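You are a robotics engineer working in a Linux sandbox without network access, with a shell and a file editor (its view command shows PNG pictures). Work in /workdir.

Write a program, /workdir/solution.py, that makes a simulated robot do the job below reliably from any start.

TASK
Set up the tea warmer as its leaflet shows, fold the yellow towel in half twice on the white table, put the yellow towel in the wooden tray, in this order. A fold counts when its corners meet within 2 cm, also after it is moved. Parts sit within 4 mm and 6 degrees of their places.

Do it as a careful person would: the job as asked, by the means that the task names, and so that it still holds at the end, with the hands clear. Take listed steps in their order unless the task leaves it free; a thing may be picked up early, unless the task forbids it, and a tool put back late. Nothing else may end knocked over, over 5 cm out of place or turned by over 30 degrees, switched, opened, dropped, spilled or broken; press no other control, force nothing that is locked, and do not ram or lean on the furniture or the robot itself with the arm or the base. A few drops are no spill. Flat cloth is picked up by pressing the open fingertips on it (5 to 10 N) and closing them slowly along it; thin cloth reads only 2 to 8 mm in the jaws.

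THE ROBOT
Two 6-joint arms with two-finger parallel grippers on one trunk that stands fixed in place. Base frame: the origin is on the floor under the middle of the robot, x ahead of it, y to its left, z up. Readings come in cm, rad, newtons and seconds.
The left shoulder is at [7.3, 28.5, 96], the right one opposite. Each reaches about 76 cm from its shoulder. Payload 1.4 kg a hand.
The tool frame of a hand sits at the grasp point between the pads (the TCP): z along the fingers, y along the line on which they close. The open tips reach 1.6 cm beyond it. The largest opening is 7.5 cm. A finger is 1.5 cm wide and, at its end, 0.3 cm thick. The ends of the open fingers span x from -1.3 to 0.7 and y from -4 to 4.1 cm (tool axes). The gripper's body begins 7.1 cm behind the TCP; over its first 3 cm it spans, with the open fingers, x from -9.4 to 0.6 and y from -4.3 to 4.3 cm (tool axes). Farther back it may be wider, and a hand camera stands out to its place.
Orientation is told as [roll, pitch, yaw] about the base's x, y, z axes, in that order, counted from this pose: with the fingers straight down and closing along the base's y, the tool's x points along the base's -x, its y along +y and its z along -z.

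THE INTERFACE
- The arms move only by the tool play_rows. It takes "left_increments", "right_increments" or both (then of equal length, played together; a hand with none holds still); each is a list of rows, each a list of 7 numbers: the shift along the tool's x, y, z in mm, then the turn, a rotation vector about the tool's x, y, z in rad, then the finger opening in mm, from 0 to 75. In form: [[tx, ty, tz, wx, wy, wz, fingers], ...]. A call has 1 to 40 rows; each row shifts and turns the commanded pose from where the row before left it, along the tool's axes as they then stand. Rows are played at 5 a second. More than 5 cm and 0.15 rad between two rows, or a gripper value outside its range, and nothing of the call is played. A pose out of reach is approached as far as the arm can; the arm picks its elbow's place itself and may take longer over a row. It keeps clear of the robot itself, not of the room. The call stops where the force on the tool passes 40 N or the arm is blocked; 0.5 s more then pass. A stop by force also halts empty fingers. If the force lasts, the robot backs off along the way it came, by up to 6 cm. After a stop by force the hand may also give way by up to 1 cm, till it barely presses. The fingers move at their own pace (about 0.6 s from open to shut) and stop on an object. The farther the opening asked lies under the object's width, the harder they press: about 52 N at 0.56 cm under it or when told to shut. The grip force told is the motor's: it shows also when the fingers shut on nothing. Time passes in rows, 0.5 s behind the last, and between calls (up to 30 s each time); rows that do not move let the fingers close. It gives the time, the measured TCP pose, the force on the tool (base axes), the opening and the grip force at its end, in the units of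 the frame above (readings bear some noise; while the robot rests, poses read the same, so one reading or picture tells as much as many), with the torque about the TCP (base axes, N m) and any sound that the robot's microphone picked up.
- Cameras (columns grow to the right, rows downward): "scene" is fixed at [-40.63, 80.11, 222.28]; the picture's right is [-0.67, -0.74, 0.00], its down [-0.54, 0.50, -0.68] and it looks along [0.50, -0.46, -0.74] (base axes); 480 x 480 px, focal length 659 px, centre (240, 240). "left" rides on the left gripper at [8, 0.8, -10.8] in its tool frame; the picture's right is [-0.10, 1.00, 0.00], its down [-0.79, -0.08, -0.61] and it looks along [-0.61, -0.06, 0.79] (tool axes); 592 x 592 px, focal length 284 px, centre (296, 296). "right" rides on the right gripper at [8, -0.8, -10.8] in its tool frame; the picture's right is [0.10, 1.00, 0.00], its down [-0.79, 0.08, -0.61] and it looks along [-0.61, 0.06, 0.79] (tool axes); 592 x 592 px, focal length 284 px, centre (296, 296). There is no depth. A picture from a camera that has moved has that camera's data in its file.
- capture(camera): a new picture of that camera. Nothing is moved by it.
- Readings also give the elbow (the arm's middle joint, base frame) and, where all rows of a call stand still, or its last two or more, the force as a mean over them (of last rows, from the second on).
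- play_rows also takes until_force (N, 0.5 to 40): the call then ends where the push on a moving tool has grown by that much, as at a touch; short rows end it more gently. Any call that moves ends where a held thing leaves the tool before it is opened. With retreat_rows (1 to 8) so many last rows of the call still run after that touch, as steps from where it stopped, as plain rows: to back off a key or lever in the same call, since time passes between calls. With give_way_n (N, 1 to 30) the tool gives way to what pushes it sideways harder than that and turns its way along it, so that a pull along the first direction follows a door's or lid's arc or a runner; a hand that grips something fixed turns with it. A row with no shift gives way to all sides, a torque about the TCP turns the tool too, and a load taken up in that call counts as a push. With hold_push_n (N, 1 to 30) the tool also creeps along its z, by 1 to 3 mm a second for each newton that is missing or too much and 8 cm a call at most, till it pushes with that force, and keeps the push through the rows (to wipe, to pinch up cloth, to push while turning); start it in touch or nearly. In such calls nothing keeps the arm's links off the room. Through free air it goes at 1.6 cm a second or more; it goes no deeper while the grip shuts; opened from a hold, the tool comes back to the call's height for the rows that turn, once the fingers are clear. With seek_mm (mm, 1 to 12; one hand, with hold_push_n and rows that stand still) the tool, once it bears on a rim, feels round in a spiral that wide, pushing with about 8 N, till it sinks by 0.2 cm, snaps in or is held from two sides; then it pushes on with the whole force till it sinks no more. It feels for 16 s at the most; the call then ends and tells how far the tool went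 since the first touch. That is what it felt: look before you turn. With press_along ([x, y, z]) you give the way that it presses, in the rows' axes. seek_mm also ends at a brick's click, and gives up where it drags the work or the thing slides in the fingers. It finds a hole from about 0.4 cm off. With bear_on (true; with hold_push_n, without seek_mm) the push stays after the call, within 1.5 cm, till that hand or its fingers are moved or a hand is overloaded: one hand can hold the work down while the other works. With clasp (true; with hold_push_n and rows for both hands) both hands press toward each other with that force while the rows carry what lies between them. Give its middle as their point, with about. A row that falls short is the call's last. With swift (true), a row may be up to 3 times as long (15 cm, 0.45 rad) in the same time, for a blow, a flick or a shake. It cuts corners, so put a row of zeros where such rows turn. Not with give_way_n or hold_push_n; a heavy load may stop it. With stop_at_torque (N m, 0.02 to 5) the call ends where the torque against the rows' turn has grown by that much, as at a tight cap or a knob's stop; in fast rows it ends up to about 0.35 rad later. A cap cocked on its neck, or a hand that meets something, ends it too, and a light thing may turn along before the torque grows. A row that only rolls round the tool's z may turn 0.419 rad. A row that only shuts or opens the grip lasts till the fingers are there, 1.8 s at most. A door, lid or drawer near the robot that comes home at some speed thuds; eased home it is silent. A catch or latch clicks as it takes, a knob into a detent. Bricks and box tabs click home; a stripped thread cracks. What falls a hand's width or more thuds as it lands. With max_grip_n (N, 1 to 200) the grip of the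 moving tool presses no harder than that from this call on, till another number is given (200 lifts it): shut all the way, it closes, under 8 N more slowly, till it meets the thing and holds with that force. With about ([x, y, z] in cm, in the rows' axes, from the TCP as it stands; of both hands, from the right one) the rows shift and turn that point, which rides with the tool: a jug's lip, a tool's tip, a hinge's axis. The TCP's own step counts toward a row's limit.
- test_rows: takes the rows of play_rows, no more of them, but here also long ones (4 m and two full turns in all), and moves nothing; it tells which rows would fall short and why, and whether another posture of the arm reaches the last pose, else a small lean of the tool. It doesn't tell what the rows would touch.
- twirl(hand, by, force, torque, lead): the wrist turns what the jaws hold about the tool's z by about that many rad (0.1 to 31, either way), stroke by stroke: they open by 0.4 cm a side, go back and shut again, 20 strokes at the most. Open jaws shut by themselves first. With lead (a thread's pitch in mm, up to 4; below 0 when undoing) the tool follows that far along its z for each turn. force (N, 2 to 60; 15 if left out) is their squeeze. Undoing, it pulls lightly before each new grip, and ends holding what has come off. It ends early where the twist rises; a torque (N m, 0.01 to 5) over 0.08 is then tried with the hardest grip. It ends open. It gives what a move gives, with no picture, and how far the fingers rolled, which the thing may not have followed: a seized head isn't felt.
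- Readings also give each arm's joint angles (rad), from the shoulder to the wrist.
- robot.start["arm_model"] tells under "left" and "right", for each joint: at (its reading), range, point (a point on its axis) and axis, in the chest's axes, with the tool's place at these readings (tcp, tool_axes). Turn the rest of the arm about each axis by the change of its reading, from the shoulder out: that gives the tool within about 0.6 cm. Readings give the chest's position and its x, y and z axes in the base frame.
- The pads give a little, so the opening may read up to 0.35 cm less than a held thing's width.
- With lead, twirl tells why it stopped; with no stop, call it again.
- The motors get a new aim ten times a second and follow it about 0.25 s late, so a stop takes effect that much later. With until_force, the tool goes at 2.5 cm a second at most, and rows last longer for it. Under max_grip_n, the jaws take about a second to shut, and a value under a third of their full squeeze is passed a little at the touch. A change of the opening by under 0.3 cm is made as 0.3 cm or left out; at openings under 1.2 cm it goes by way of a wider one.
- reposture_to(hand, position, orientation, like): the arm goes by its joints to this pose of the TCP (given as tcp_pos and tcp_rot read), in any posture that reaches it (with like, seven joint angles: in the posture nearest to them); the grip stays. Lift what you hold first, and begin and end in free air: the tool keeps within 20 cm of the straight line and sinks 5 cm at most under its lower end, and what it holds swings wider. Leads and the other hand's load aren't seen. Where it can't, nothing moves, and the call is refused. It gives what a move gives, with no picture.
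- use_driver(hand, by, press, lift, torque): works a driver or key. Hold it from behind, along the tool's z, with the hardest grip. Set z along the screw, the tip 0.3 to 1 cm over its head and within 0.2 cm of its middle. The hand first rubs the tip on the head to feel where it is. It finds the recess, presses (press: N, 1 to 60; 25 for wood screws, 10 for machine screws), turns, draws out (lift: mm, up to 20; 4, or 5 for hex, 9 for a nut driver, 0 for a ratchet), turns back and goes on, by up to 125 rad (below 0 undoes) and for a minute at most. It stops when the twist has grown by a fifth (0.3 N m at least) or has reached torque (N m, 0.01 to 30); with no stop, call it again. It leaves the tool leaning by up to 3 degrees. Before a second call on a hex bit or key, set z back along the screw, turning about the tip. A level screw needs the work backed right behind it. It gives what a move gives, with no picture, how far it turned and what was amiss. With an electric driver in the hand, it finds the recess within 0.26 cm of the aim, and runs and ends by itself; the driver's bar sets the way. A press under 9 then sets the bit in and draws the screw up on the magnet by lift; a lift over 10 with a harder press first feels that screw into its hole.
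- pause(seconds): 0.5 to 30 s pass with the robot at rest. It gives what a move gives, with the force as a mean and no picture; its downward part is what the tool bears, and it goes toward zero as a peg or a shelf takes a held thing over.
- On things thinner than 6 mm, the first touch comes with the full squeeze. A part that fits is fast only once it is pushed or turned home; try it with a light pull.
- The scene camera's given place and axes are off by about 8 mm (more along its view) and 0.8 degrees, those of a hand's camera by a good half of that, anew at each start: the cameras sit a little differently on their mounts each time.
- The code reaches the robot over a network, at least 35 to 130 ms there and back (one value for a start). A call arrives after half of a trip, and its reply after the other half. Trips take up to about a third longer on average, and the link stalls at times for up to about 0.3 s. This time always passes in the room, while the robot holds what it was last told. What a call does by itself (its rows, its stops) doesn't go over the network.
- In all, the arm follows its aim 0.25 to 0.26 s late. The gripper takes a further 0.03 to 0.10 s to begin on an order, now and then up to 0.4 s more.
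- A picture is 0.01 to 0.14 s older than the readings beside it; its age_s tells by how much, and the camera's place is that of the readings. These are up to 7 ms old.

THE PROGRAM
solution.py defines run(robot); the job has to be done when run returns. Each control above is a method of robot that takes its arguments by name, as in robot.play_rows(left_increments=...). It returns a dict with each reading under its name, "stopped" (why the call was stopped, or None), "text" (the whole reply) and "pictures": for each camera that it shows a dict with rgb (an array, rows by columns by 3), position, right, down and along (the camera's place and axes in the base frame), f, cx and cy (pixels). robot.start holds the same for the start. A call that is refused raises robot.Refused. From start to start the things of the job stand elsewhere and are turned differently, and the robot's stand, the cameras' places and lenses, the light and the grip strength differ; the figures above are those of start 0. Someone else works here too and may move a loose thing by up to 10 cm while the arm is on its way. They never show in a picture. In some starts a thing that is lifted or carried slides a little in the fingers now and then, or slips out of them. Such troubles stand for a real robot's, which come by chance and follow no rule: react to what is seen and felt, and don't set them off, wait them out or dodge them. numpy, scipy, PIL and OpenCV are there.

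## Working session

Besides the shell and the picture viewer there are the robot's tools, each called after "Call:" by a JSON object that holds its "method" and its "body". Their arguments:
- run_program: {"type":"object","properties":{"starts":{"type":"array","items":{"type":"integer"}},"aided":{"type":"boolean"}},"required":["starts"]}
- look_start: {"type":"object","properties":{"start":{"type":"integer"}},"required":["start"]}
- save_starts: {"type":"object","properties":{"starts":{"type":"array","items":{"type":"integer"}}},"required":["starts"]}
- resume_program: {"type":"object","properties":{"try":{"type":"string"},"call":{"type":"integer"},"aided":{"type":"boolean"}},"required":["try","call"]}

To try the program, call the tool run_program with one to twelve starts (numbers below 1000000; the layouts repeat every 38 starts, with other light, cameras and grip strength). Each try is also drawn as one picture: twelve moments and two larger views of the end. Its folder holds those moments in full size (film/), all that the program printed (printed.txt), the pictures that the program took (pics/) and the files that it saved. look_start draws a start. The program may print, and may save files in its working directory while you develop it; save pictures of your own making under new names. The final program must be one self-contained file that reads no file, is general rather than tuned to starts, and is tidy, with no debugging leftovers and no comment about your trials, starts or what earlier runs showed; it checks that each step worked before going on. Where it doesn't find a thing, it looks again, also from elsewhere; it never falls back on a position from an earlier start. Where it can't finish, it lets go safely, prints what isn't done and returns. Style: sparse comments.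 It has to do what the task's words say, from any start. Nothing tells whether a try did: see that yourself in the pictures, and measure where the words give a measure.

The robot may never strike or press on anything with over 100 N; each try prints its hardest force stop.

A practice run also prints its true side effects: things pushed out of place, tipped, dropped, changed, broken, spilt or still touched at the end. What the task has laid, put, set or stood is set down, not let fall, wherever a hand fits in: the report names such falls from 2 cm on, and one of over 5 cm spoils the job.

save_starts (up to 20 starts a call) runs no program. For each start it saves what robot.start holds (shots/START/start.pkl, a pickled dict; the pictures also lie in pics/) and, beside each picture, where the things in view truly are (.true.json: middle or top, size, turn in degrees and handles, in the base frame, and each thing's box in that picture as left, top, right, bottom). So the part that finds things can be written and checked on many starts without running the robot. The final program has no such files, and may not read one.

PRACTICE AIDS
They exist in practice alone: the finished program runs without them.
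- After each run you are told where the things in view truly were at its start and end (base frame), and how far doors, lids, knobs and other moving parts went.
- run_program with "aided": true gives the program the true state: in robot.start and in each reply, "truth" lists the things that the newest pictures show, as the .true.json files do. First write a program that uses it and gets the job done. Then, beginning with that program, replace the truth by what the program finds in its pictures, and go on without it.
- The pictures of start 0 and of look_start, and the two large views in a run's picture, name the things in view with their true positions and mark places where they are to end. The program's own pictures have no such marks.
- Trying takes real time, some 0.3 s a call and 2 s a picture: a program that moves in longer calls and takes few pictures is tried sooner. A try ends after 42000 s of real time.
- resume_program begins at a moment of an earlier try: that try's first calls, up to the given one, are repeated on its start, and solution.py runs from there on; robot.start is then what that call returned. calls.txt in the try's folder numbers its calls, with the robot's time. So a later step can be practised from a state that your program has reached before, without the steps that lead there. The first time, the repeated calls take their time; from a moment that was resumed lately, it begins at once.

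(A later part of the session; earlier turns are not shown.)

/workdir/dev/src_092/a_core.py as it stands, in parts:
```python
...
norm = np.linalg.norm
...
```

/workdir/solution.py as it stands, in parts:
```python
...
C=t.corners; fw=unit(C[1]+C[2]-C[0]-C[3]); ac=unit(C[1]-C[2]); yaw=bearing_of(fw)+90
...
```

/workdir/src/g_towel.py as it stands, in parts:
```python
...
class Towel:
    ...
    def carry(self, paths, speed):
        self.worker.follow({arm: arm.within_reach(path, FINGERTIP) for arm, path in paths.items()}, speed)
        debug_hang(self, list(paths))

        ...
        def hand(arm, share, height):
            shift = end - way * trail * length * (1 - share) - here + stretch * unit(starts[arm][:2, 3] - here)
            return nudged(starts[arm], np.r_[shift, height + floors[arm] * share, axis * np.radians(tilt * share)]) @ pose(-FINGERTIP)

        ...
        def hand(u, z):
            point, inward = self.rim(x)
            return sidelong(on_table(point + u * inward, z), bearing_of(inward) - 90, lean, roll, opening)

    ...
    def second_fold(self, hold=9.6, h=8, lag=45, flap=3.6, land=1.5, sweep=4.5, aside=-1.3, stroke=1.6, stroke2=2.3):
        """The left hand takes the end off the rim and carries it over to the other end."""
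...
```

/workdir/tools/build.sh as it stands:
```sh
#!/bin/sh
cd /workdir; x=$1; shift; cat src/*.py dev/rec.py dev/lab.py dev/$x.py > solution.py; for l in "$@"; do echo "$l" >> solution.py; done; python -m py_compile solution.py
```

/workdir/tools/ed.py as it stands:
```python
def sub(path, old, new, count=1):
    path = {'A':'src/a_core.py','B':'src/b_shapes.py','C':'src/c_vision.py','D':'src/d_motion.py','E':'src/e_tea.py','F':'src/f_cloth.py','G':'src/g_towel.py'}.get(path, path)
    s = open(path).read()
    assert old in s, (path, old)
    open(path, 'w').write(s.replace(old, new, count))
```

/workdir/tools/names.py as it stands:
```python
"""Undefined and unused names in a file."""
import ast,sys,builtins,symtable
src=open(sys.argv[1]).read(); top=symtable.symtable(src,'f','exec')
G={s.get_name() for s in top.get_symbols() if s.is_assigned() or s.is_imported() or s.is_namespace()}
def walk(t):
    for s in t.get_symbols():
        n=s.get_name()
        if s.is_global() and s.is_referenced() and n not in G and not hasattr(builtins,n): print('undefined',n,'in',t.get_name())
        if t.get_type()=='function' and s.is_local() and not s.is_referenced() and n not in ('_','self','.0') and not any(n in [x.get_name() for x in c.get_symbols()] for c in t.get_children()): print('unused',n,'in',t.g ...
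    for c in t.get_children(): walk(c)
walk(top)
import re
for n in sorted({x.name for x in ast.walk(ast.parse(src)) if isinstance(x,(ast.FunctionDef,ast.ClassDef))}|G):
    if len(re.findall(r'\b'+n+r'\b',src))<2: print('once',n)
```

```bash
cd /workdir && cat dev/lab.py | head -150
```

```text
STARTS={0: [20.0, -52.1, 98.9, 27.4, -0.1, 96.8], 1: [30.7, -24.6, 103.2, 27.0, 4.5, 100.8], 2: [22.2, -50.5, 96.8, 26.5, 6.3, 96.8], 3: [29.6, -15.5, 99.3, 30.4, 13.8, 101.1], 4: [34.8, -18.7, 96.8, 30.6, 13.2, 96.8], 5: [21.8, -50.9, 96.7, 27.1, 3.4, 96.8], 6: [32.2, -36.0, 96.8, 27.1, -0.9, 96.8], 7: [20.0, -52.4, 96.8, 27.3, 1.1, 96.8], 8: [31.8, -30.9, 96.8, 26.8, 5.2, 96.8], 9: [31.4, -30.0, 96.8, 27.1, 3.3, 96.8], 10: [18.1, -53.7, 102.2, 27.3, 0.8, 96.9], 11: [24.9, -47.7, 96.7, 31.4, 11.3, 96.8], 12: [32.5, -28.5, 99.1, 27.3, 2.0, 96.9], 13: [24.2, -48.4, 96.7, 30.9, 12.2, 96.8], 14: [18.8, -53.0, 96.8, 27.3, 0.9, 96.8], 15: [23.8, -49.2, 96.6, 31.4, 11.3, 96.8], 16: [18.2, -53.0, 96.8, 27.2, 2.6, 96.8], 17: [31.0, -24.4, 101.9, 27.0, 4.1, 96.8], 18: [18.8, -52.8, 96.7, 27.4, 1.2, 96.8], 19: [31.9, -28.8, 96.8, 27.2, 2.3, 96.8], 20: [31.2, -24.1, 96.8, 26.7, 5.0, 96.7], 21: [31.6, -39.7, 96.8, 26.9, -4.2, 96.8], 22: [33.1, -21.7, 96.8, 26.6, 5.9, 96.8], 23: [17.1, -53.5, 96.8, 27.2, -1.3, 96.9], 24: [33.7, -28.6, 96.8, 26.8, 5.2, 96.9], 25: [32.8, -21.9, 99.7, 26.5, 6.3, 100.6], 26: [18.6, -52.8, 96.8, 27.2, 2.5, 96.9], 27: [24.4, -48.7, 96.7, 31.6, 11.2, 96.8], 28: [30.5, -25.0, 102.6, 26.7, 5.9, 100.8], 29: [32.5, -30.9, 96.8, 27.3, 1.9, 99.1], 30: [30.8, -24.7, 96.8, 27.2, 2.8, 96.8], 31: [31.1, -24.2, 96.8, 32.1, 8.9, 96.8], 32: [34.5, -31.0, 96.8, 27.0, 4.5, 96.8], 33: [23.4, -49.0, 96.8, 31.9, 9.7, 96.8], 34: [26.0, -46.8, 101.0, 30.6, 13.7, 99.5], 35: [21.2, -51.0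, 96.8, 27.2, 1.9, 96.9], 36: [31.9, -23.2, 103.0, 27.0, 4.2, 96.8], 37: [30.3, -25.2, 102.1, 26.6, 6.5, 96.8]}
def which(robot):
    p = np.r_[robot.start['right_tcp_pos'], robot.start['left_tcp_pos']]
    return min(STARTS, key=lambda s: norm(p - STARTS[s]))
def debug_picture(t, arm): t.worker.robot.capture(camera=arm.side)
def debug_plan(t, p):
    im = np.clip(p.image * 200, 0, 255).astype(np.uint8) * p.seen[..., None]
    im[p.cloth & ~morph(p.cloth, cv2.MORPH_ERODE, .15)] = (255, 0, 0)
    cv2.imwrite(f'plan_{t.worker.robot.n:03d}.jpg', im[::-1, ::-1, ::-1])
def truth_of(t):
    r = t.worker.robot; T = r.truth.get('yellow towel', dict(own_corners=np.zeros((4, 3)), top_z=0)); return np.array(T['own_corners']), T
def debug_corners(t, tag):
    C, T = truth_of(t); log('TOWEL', tag, 'mine', t.corners.ravel().round(1), 'true', C.ravel().round(1), 'top', T['top_z'], 'open', T.get('lies_open'))
def result(t, tag):
    C, T = truth_of(t); d = lambda a, b: (C[a] - C[b]).round(1)
    log('RESULT', tag, '#', t.worker.robot.n, '0-3', d(0, 3), '1-2', d(1, 2)[:2], *(('flap', (C[0] + C[3] - C[1] - C[2])[:2].round(1) / 2, 'max', norm(C[:, None] - C, axis=2).max().round(1)) if tag != 'fold1' else ()), 'top', round(T['top_z'] - 74, 1))
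def quick_start(robot):
    """Calibrates the right arm on the loose parts and pretends that the stack stands."""
    w = Worker(robot); w.calibrate(w.left); w.calibrate(w.right); w.park(w.left); tea = TeaWarmer(w)
    for x, y, z, yaw, lean in SEARCH_POSES[:3] + [(42, -14, 98, 25, 20), (34, -8, 96, -15, 5)]:
        w.travel(w.right, aim((x, y, z), yaw, lean)); tea.look()
    w.park(w.right); pretend(w); return w
def pretend(w):
    real = w.world.clearance; th = w.things
    def clearance(*a, **k):
        keep = th['teapot'].pose, th['lid'].pose; c = th['warmer'].pose[:3, 3]
        th['teapot'].pose, th['lid'].pose = upright(c + 5.38 * UP, -135), pose(c + 13.6 * UP)
        r = real(*a, **k); th['teapot'].pose, th['lid'].pose = keep; return r
    w.world.clearance = clearance
def debug_scoop(self, x, tag):
    worker, arm = self.worker, self.left
    debug_picture(self, arm); point, inward = self.rim(x); tip = apply(arm.pose, FINGERTIP + [0, arm.width / 2 + .15, 0]); T = truth_of(self)[0]
    log('RESULT  ', worker.robot.n, tag, 'tip', np.round([(tip[:2] - point) @ inward, tip[2] - 74], 2), 'c0', np.round([(T[0, :2] - point) @ inward, T[0, 2] - 74], 1), 'c3', np.round([(T[3, :2] - point) @ inward, T[3, 2] - 74], 1), arm.width)
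def debug_step(w, tea, t, left):
    k = 5 - left
    if 1 <= k <= 3: result(t, ('fold1', 'fold2', 'end')[k - 1])
    if k in (0, 4): w.robot.capture(camera='scene'); log_truth(w.robot, w)
    w.corners = t.corners; w.keep = t.brink, pack_sheet(t.sheet), t.size; save_state(w, 'state%d.pkl' % k)
def debug_hang(t, arms, stopped=None):
    for arm in arms: debug_picture(t, arm)
    m = np.mean([tip_of(a) for a in arms], axis=0)
    log('   hang', t.worker.robot.n, (m - [0, 0, 74]).round(1), [a.width for a in arms], stopped or '', (truth_of(t)[0] - on_table(m)).ravel().round(1))
def pack_sheet(s):
    if s is None: return None
    d = dict(s.__dict__); p = d.pop('plan'); d['_plan'] = dict(seen=p.seen, cloth=p.cloth, yellow=np.uint8(np.clip(p.yellow * morph(p.cloth, cv2.MORPH_DILATE, 1) * 40, 0, 255))); return d
def unkeep(t, w):
    if w.keep: t.brink = w.keep[0]; t.size = w.keep[2] if len(w.keep) > 2 else np.array([30.1, 36.3])
    if w.keep and len(w.keep) > 1 and w.keep[1]:
        d = dict(w.keep[1]); p = Plan.__new__(Plan); p.__dict__.update(d.pop('_plan')); p.yellow = p.yellow / 40.; t.sheet = Sheet.__new__(Sheet); t.sheet.__dict__.update(d, plan=p)

TRIALS = []
def debug_again(t):
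    if not TRIALS: return False
    globals().update(TRIALS.pop(0)); return True
```

```bash
cd /workdir && for d in runs/092_* runs/093_*; do echo "== $d $(grep -h 'RESULT params' $d/dev.txt | cut -c14-100)"; grep -hE "^RESULT (fold1|released|fold2|turned|end|overhang)" $d/dev.txt | sed 's/^RESULT //; s/  */ /g; s/\[ /[/g; s/ \]/]/g' | cut -c1-110; done
```

```text
== runs/092_start0 
fold1 # 327 0-3 [0. 0.9 -1.8] 1-2 [-0.1 0.7] top 3.6
overhang 3.6 4.62 [-1.45 -0.65] 8 0.67 back 7.2
released # 349 0-3 [0. -0.3 0.3] 1-2 [-0.2 0.7] flap [-0.2 0.6] max 1.2 top 4.3
fold2 # 355 0-3 [0. -0.3 0.3] 1-2 [-0.2 0.7] flap [-0.2 0.6] max 1.2 top 4.0
turned # 375 0-3 [-0.3 0. 0.3] 1-2 [0.7 0.2] flap [0.5 0.2] max 1.1 top 3.1
end # 399 0-3 [0. -1. 0.2] 1-2 [0.7 -0.2] flap [0.65 0.] max 1.3 top 4.0
== runs/092_start10 
fold1 # 405 0-3 [0.1 0.2 -1.3] 1-2 [-0.1 0.6] top 3.2
overhang 3.6 2.62 [1.4 1.05] 2 0.61 back 6.6
released # 452 0-3 [-0.1 -0.6 0.3] 1-2 [-0.1 0.7] flap [-0.7 -0.35] max 1.4 top 3.6
fold2 # 458 0-3 [-0.1 -0.6 0.3] 1-2 [-0.1 0.7] flap [-0.7 -0.35] max 1.4 top 3.6
turned # 480 0-3 [-0.6 0.2 0.4] 1-2 [0.7 0.] flap [-0.25 0.8] max 1.5 top 3.0
end # 505 0-3 [-0.1 -0.9 0.3] 1-2 [0.6 -0.2] flap [-0.15 0.65] max 1.3 top 2.7
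== runs/092_start11 
fold1 # 389 0-3 [-0.1 0.5 -2.2] 1-2 [0. 0.7] top 3.3
overhang 3.6 4.44 [1.2 -0.7] 3 0.46 back 6.4
released # 422 0-3 [0. -0.4 0.4] 1-2 [-0.1 0.7] flap [-0.55 -0.05] max 1.1 top 4.5
fold2 # 428 0-3 [0. -0.4 0.4] 1-2 [-0.1 0.7] flap [-0.55 -0.05] max 1.1 top 3.7
turned # 447 0-3 [-0.4 0. 0.4] 1-2 [0.7 0.] flap [-0.05 0.6] max 1.2 top 3.5
end # 470 0-3 [-0.9 0.7 0.4] 1-2 [0.7 -0.1] flap [-0.3 1.3] max 2.2 top 3.5
== runs/092_start12 
fold1 # 358 0-3 [-0.1 0.6 -2.2] 1-2 [-0.2 0.7] top 3.5
overhang 3.6 4.75 [-0.8 -0.9] 4 0.52 back 6.9
released # 380 0-3 [-0.3 -0.3 0.3] 1-2 [-0.1 0.6] flap [-0.5 0.35] max 1.1 top 4.3
fold2 # 386 0-3 [-0.3 -0.3 0.3] 1-2 [-0.1 0.6] flap [-0.5 0.35] max 1.1 top 3.6
turned # 406 0-3 [-0.2 0.2 0.3] 1-2 [0.7 0.] flap [0.35 0.5] max 1.1 top 3.7
end # 429 0-3 [-0.2 -0.5 0.3] 1-2 [0.7 -0.1] flap [0.25 1.] max 1.4 top 3.1
== runs/092_start13 
fold1 # 291 0-3 [0.2 0.5 -2.4] 1-2 [0.3 0.6] top 3.7
overhang 3.6 4.15 [-1.1 -0.3] 3 0.66 back 6.8
released # 314 0-3 [0.1 -0.4 0.2] 1-2 [0.3 0.6] flap [-0.5 0.5] max 1.1 top 4.4
fold2 # 320 0-3 [0.1 -0.5 0.2] 1-2 [0.3 0.6] flap [-0.5 0.45] max 1.1 top 4.2
turned # 339 0-3 [-0.5 -0.1 0.3] 1-2 [0.6 -0.3] flap [0.45 0.5] max 1.1 top 4.0
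end # 363 0-3 [-0.1 -0.8 0.3] 1-2 [1. -0.8] flap [0.35 0.8] max 1.7 top 4.5
== runs/092_start21 
fold1 # 374 0-3 [0. 0.2 -2.] 1-2 [-0.1 0.4] top 3.2
overhang 3.6 4.26 [1.65 -0.45] 4 0.7 back 7.3
released # 428 0-3 [-0.6 -0.1 0.4] 1-2 [-0.1 0.4] flap [-0.25 -0.15] max 1.0 top 3.4
fold2 # 434 0-3 [-0.6 -0.1 0.4] 1-2 [-0.1 0.4] flap [-0.25 -0.15] max 1.0 top 3.4
turned # 454 0-3 [-0.1 0.6 0.4] 1-2 [0.4 0.2] flap [-0.15 0.3] max 1.0 top 3.0
end # 478 0-3 [-0.1 0.9 0.3] 1-2 [0.6 -0.3] flap [-0.25 0.9] max 1.8 top 3.0
== runs/092_start25 
== runs/092_start26 
== runs/092_start32 
fold1 # 321 0-3 [-0.2 0.8 -2.5] 1-2 [0.1 0.6] top 4.4
overhang 3.6 4.43 [-1.35 -0.65] 8 0.69 back 6.7
released # 355 0-3 [-0.4 -0.5 0.5] 1-2 [0.2 0.6] flap [-0.2 0.25] max 1.2 top 4.3
fold2 # 361 0-3 [-0.4 -0.5 0.5] 1-2 [0.2 0.6] flap [-0.2 0.25] max 1.2 top 4.1
turned # 397 0-3 [-0.4 0.4 0.4] 1-2 [0.6 -0.3] flap [0. 0.85] max 1.6 top 3.0
end # 421 0-3 [-0.1 -0.2 0.4] 1-2 [0.6 -0.2] flap [0.25 0.3] max 0.9 top 3.5
== runs/092_start36 
== runs/092_start4 
fold1 # 293 0-3 [0.1 0.2 -1.8] 1-2 [-1. 0.4] top 3.0
overhang 3.6 4.45 [1.4 -0.75] 2 0.68 back 6.4
released # 337 0-3 [0. -0.1 0.4] 1-2 [-0.8 0.5] flap [0. 0.5] max 1.0 top 3.8
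fold2 # 343 0-3 [0. -0.1 0.4] 1-2 [-0.8 0.5] flap [0. 0.5] max 1.0 top 3.7
turned # 362 0-3 [-0.1 -0.1 0.3] 1-2 [0.6 0.8] flap [0.45 0.05] max 1.0 top 3.5
end # 386 0-3 [0.2 -0.8 0.3] 1-2 [0.8 0.1] flap [0.3 0.45] max 1.1 top 4.4
== runs/092_start6 
== runs/093_start39  0 None
ends 0.34999999999998294 0.14999999999998365
ends -0.1500000000000153 0.14999999999998365
fold1 # 279 0-3 [-0.1 0.3 -1.3] 1-2 [-0.3 0.4] top 3.0
overhang 3.6 4.27 [1.75 -0.3] 4 0.69 back 7.4
released # 310 0-3 [-0.2 -0.2 0.5] 1-2 [-0.4 0.5] flap [0.4 -0.05] max 1.1 top 3.4
fold2 # 316 0-3 [-0.2 -0.2 0.5] 1-2 [-0.4 0.5] flap [0.4 -0.05] max 1.1 top 3.4
turned # 335 0-3 [-0.2 0.2 0.5] 1-2 [0.5 0.3] flap [-0.05 -0.35] max 1.1 top 3.1
end # 359 0-3 [-0.2 0.3 0.3] 1-2 [0.7 0.1] flap [-0.15 -0.2] max 0.9 top 3.1
== runs/093_start40  19 None
ends -0.1500000000000153 -0.1500000000000153
ends 0.049999999999984016 0.14999999999998365
fold1 # 294 0-3 [0. 0.7 -2.] 1-2 [0.1 0.8] top 3.2
overhang 3.6 5.08 [-0.75 -1.25] 6 0.59 back 6.9
released # 327 0-3 [-0.2 -0.4 0.3] 1-2 [0.1 0.9] flap [-0.15 0.85] max 1.6 top 4.2
fold2 # 333 0-3 [-0.2 -0.4 0.3] 1-2 [0.1 0.9] flap [-0.05 0.85] max 1.6 top 3.6
turned # 352 0-3 [-0.5 0.2 0.3] 1-2 [0.8 -0.2] flap [0.75 0.1] max 1.5 top 3.7
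end # 376 0-3 [-0.4 -0.5 0.4] 1-2 [0.9 -0.4] flap [0.75 0.45] max 1.5 top 4.4
== runs/093_start41  11 None
ends 0.14999999999998365 0.14999999999998365
ends -0.23000000000001508 0.34999999999998294
fold1 # 485 0-3 [0. 0.4 -1.5] 1-2 [-0.5 0.4] top 3.0
overhang 3.6 4.33 [-1.35 -0.55] 3 0.69 back 7.0
released # 518 0-3 [0.1 0. 0.3] 1-2 [-0.5 0.4] flap [-0.2 0.3] max 0.8 top 4.4
fold2 # 524 0-3 [0.1 0. 0.4] 1-2 [-0.5 0.4] flap [-0.2 0.3] max 0.9 top 4.1
turned # 543 0-3 [0. -0.1 0.3] 1-2 [0.5 0.4] flap [0.25 0.25] max 0.8 top 3.7
end # 567 0-3 [0.3 -0.5 0.3] 1-2 [0.6 -0.1] flap [-0.05 0.7] max 1.2 top 4.5
== runs/093_start43  2 {'second_fold': {'hold': 11.2, 'h': 9}}
ends 0.2499999999999833 0.06999999999998388
ends -0.13000000000001544 0.2499999999999833
fold1 # 335 0-3 [0.1 0.7 -1.6] 1-2 [0.2 0.6] top 3.5
overhang 3.6 4.3 [-1.65 -0.4] 2 0.58 back 6.7
released # 358 0-3 [0.2 0. 0.3] 1-2 [0.2 0.6] flap [0.3 0.8] max 1.3 top 2.9
fold2 # 364 0-3 [0.2 0. 0.3] 1-2 [0.2 0.6] flap [0.3 0.8] max 1.3 top 2.9
turned # 385 0-3 [-0.1 -0.1 0.3] 1-2 [0.6 -0.2] flap [0.75 -0.25] max 1.2 top 2.7
end # 408 0-3 [0. -0.6 0.3] 1-2 [0.6 -0.4] flap [0.6 0.3] max 1.0 top 3.6
== runs/093_start46  36 None
ends 0.049999999999984016 -0.1500000000000153
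ends -0.25000000000001493 None
ends 0.06999999999998388 -0.030000000000015778
ends -0.05000000000001563 None
ends 0.049999999999984016 -0.05000000000001563
ends 0.049999999999984016 None
ends 0.029999999999983804 -0.25000000000001493
ends -0.030000000000015778 None
ends 0.31999999999998296 -0.030000000000015778
ends 0.049999999999984016 None
ends 0.1699999999999835 -0.5300000000000139
ends -0.13000000000001544 -3.350000000000004
== runs/093_start47  14 {'second_fold': {'hold': 10.4, 'h': 9}}
ends -0.030000000000015778 0.14999999999998365
ends 0.06999999999998388 0.4499999999999826
fold1 # 316 0-3 [0. 0.1 -1.7] 1-2 [-0.2 0.5] top 3.1
overhang 3.6 4.41 [1.55 -0.6] 6 0.67 back 6.9
released # 347 0-3 [-0.2 -0.5 0.4] 1-2 [-0.2 0.6] flap [-0.1 0.25] max 0.9 top 3.7
fold2 # 353 0-3 [-0.2 -0.5 0.4] 1-2 [-0.2 0.6] flap [-0.1 0.25] max 0.9 top 3.7
turned # 373 0-3 [-0.6 0.2 0.4] 1-2 [0.6 0.1] flap [0.1 0.15] max 1.0 top 3.1
end # 396 0-3 [-0.3 -0.6 0.3] 1-2 [0.7 -0.2] flap [0.3 0.2] max 0.9 top 4.4
== runs/093_start52  10 None
== runs/093_start53  31 {'second_fold': {'hold': 11.2, 'h': 8}}
ends 0.14999999999998365 0.34999999999998294
ends -0.05000000000001563 0.1699999999999835
fold1 # 313 0-3 [-0.2 1.8 -1.9] 1-2 [-0.1 0.7] top 3.7
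overhang 3.6 4.23 [-1.75 -0.25] -2 0.65 back 6.9
released # 336 0-3 [-0.2 -0.6 0.3] 1-2 [-0.1 0.6] flap [-0.25 1.1] max 1.8 top 3.1
fold2 # 342 0-3 [-0.2 -0.6 0.3] 1-2 [-0.1 0.6] flap [-0.25 1.1] max 1.8 top 3.1
turned # 365 0-3 [-0.6 0.3 0.3] 1-2 [0.7 0.] flap [0.95 0.45] max 1.7 top 2.8
end # 389 0-3 [-0.5 0.1 0.3] 1-2 [0.7 -0.1] flap [1. 0.6] max 1.7 top 2.9
== runs/093_start54  6 None
ends 0.14999999999998365 -0.25000000000001493
ends -0.11000000000001557 0.4499999999999826
fold1 # 412 0-3 [0.1 -0.3 -1.6] 1-2 [-0.2 0.4] top 3.1
overhang 3.6 4.36 [1.4 -0.6] 7 0.56 back 6.3
released # 446 0-3 [-0.1 0. 0.4] 1-2 [-0.1 0.5] flap [-0.3 0.05] max 1.0 top 4.4
fold2 # 452 0-3 [-0.1 0. 0.4] 1-2 [-0.1 0.5] flap [-0.3 0.05] max 1.0 top 4.0
turned # 473 0-3 [-0.1 0. 0.4] 1-2 [0.6 0.] flap [-0.05 0.4] max 1.1 top 3.9
end # 497 0-3 [0.1 -0.6 0.3] 1-2 [0.5 -0.1] flap [0.1 0.25] max 0.7 top 4.5
== runs/093_start61  12 None
ends 0.06999999999998388 -0.05000000000001563
ends 0.049999999999984016 0.2499999999999833
fold1 # 308 0-3 [-0.2 1.5 -1.9] 1-2 [-0.2 0.8] top 4.3
overhang 3.6 4.09 [1.75 -0.4] 4 0.62 back 6.3
released # 330 0-3 [-0.1 -0.1 0.3] 1-2 [-0.2 0.8] flap [0.05 -0.25] max 1.0 top 4.1
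fold2 # 336 0-3 [-0.1 -0.1 0.3] 1-2 [-0.2 0.8] flap [0.05 -0.25] max 1.0 top 4.1
turned # 358 0-3 [-0.1 0.1 0.3] 1-2 [0.9 0.1] flap [-0.3 -0.1] max 1.1 top 4.0
end # 382 0-3 [0.1 -0.7 0.3] 1-2 [0.8 -0.2] flap [-0.15 -0.05] max 0.9 top 4.5
== runs/093_start69  20 None
ends 0.049999999999984016 0.26999999999998314
ends -0.05000000000001563 0.14999999999998365
fold1 # 290 0-3 [0.1 0. -1.3] 1-2 [0. 0.5] top 3.2
overhang 3.6 2.59 [0.15 1.15] 8 0.45 back 7.2
released # 324 0-3 [-0.2 -0.8 0.3] 1-2 [0. 0.6] flap [-0.6 -0.4] max 1.5 top 2.8
fold2 # 330 0-3 [-0.2 -0.8 0.3] 1-2 [0. 0.6] flap [-0.6 -0.4] max 1.5 top 2.8
turned # 355 0-3 [-0.8 0.3 0.3] 1-2 [0.6 0.] flap [-0.4 0.55] max 1.5 top 2.6
end # 379 0-3 [-0.6 -0.7 0.3] 1-2 [0.6 -0.2] flap [-0.6 1.15] max 1.8 top 3.3
== runs/093_start72  11 None
ends 0.049999999999984016 0.14999999999998365
ends 0.26999999999998314 -0.05000000000001563
fold1 # 297 0-3 [-0.1 0.3 -1.5] 1-2 [0. 0.6] top 3.4
overhang 3.6 4.4 [-1.45 -0.55] -1 0.69 back 7.3
released # 331 0-3 [0. 0. 0.2] 1-2 [0.1 0.7] flap [-0.25 0.15] max 0.8 top 4.0
fold2 # 337 0-3 [0. 0.1 0.2] 1-2 [0.1 0.7] flap [-0.25 0.1] max 0.8 top 3.7
turned # 356 0-3 [0. 0. 0.3] 1-2 [0.7 0.] flap [0.05 0.3] max 0.9 top 3.3
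end # 381 0-3 [0.2 -0.3 0.3] 1-2 [0.8 0.] flap [-0.1 0.55] max 1.0 top 3.6
```

```bash
cd /workdir && cp -r src dev/src_095 && python - <<'E'
import sys; sys.path.insert(0,'tools')
from ed import sub
sub('G','def second_fold(self, hold=9.6, h=8, lag=45, flap=3.6, land=1.5, sweep=4.5, aside=-1.3, stroke=1.6, stroke2=2.3):','def second_fold(self, hold=10.4, h=9, lag=45, flap=4.2, land=1.5, sweep=4.5, aside=-1.6, stroke=1.6, brush=2.1):')
sub('G','goal = end - forward * (flap - 0.1)','goal = end - forward * (flap - 0.4)')
sub('G','''        edge = edge + across * (norm(C[1] - C[2]) - 6)
        self.carry({arm: [hand(edge, ahead, z, 32) for ahead, z in ((-10, 6), (-10, stroke2 + 0.8), (-6, stroke2 + 0.1), (0, stroke2), (1.5, 6))]}, 1.2)
''','''        corner = edge + across * (norm(C[1] - C[2]) - 2)
        steps = ((-8, -8, 6), (-8, -8, brush), (-4, -4, brush), (0, 0.5, brush), (1, 1, 6))
        self.carry({arm: [hand(corner + near * across, ahead, z, 20) for near, ahead, z in steps]}, 1.0)
''')
E
grep -n "flap" src/g_towel.py | cut -c1-200
```

```text
479:        """How far beyond the fingertips the held flap will end, by its stripes right under the camera."""
489:    def second_fold(self, hold=10.4, h=9, lag=45, flap=4.2, land=1.5, sweep=4.5, aside=-1.6, stroke=1.6, brush=2.1):
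506:        self.carry({arm: [hand(end, -flap - 5, 4.5), hand(end, -flap - 1.8, 2.3)]}, 1.0)
507:        flap = self.overhang(arm, forward, hold + aside, flap)
508:        goal = end - forward * (flap - 0.4)
```

```bash
cd /workdir && cat src/f_cloth.py
```

```text
# ---------------------------------------------------------------- seeing the towel

MAP_ORIGIN, MAP_STEP, MAP_SHAPE = np.array([15.0, -45.0]), 0.15, (440, 720)
BY_OUTLINE = (('cloth', 1.0, 6.0), ('cloth', 0.25, 1.5))
BY_PATTERN = (('yellow', 0.2, 2.0), ('yellow', 0.05, 0.5))


def map_points(cells):
    return MAP_ORIGIN + np.asarray(cells) * MAP_STEP


def turned(points, degrees):
    return points @ turn(UP * np.radians(degrees))[:2, :2].T


def disc(radius):
    size = 2 * int(radius / MAP_STEP) + 1
    return cv2.getStructuringElement(cv2.MORPH_ELLIPSE, (size, size))


def morph(mask, operation, radius):
    return cv2.morphologyEx(mask.astype(np.uint8), operation, disc(radius)) > 0


def largest(mask):
    labels = ndimage.label(mask)[0]
    return mask & (labels == np.argmax(np.bincount(labels.ravel(), mask.ravel())))


def not_wood(image):
    r, g, b = cv2.split(image)
    return r - g - 0.55 * ((r + g) / 2 - b) < 0.025 * (r + g + b)


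class Plan:
    """A picture laid on a level plane, rows along x and columns along y, with the towel marked."""

    def __init__(self, view, free, z, brink):
        u, depth = view.project(np.insert(map_points(np.moveaxis(np.indices(MAP_SHAPE), 0, -1)), 2, z, axis=-1))
        self.seen = (depth > 1) & lookup(free, u, False)
        self.image = cv2.GaussianBlur(cv2.remap(view.image, (u - 0.5).astype(np.float32), None, cv2.INTER_LINEAR), (0, 0), 0.8)
        r, g, b = cv2.split(self.image)
        level = (r + g + b) / 3
        self.seen &= level > 0.2
        self.seen[:int((brink - MAP_ORIGIN[0]) / MAP_STEP)] = False
        yellow, red = (np.where(self.seen, v / (level + 0.05), 1).astype(np.float32) for v in ((r + g) / 2 - b, r - g))
        yellow, red = (v - cv2.erode(cv2.blur(v, (5, 5)), disc(2.2)) for v in (yellow, red))
        other = morph(self.seen & ((red > 0.55 * yellow + 0.08) | (g - r > 0.12 * level)), cv2.MORPH_OPEN, 0.2)
        yellow *= self.seen & ~morph(other, cv2.MORPH_DILATE, 0.4)
        crossings = morph(yellow > 0.36, cv2.MORPH_OPEN, 0.2)
        near = largest(morph(crossings, cv2.MORPH_DILATE, 2.2))
        stripes = morph(near & (yellow > 0.13), cv2.MORPH_OPEN, 0.2)
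        self.cloth = largest(morph(morph(stripes, cv2.MORPH_CLOSE, 0.3), cv2.MORPH_CLOSE, 2.5))
        self.yellow = yellow

    def at(self, mask, points):
        cells = np.round((points - MAP_ORIGIN) / MAP_STEP).astype(int)
        return mask[tuple(np.moveaxis(np.clip(cells, 0, np.array(MAP_SHAPE) - 1), -1, 0))]

    def edge(self, point, outward, half=2.0, span=7.0):
        """How far outward of the point the cloth ends; None where that is hidden."""
        steps = np.arange(-span, span, 0.1)
        lines = point + np.arange(-half, half + 0.1, 0.25)[:, None, None] * outward[::-1] * [1, -1] + steps[:, None] * outward
        cloth, seen = self.at(self.cloth, lines), self.at(self.seen, lines)
        last = len(steps) - 1 - cloth[:, ::-1].argmax(1)
        ends = [steps[j] for i, j in enumerate(last) if j < len(steps) - 6 and seen[i, max(j - 3, 0):j + 6].all()]
        return np.percentile(ends, 70) + 0.05 if len(ends) > 4 else None

    def box(self):
        """Near left, near right, far right and far left corner of the rectangle round the cloth."""
        box = cv2.boxPoints(cv2.minAreaRect(map_points(np.argwhere(self.cloth)).astype(np.float32)))
        return box[[np.argmax(box @ way) for way in ((-1, 1), (-1, -1), (1, -1), (1, 1))]].astype(float)

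    def corner(self, corners, i, span=4.0):
        """Corner i of a rough outline as the picture shows it; None where it is hidden."""
        point, axes = corners[i], unit(corners[i] - corners[[i - 1, i - 3]])
        for _ in range(2):
            beyond = [self.edge(point - 2.6 * other, outward, 2.0, span) for outward, other in (axes, axes[::-1])]
            if None in beyond:
                return None
            point = point + beyond @ axes
        return point

    def match(self, other, point, patch, guess, angle, stages):
        """Finds a patch round the point in another plan: the point's place there, the turn and the likeness."""
        patch = patch[self.at(self.seen, point + patch)]
        for layer, step, swing in stages:
            pattern, best = self.at(getattr(self, layer), point + patch), 0.0
            shifts = guess + step * np.array(list(product(range(-7, 8), repeat=2)))
            for trial in angle + swing * np.arange(-3, 4):
                points = shifts[:, None] + turned(patch, trial)
                seen = other.at(other.seen, points)
                count = seen.sum(1, keepdims=True)
                a, b = (seen * (v - (seen * v).sum(1, keepdims=True) / (count + 1e-9)) for v in (pattern, other.at(getattr(other, layer), points)))
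                likeness = (a * b).sum(1) / (norm(a, axis=1) * norm(b, axis=1) + 1e-9) * (count[:, 0] > 0.2 * len(patch))
                if likeness.max() > best:
                    guess, angle, best = shifts[likeness.argmax()], trial, likeness.max()
        return guess, angle, best


def grid(xs, ys, step):
    return np.array(list(product(np.arange(*xs, step), np.arange(*ys, step))))
```

```bash
cd /workdir && sed -i 's/lag=45, flap=4.2,/lag=45, flap=3.9,/' src/g_towel.py && tools/build.sh x20 && python tools/names.py solution.py | grep -v unused | head
```

```text
once __getattr__
once load_state
once quick_start
once unkeep
```

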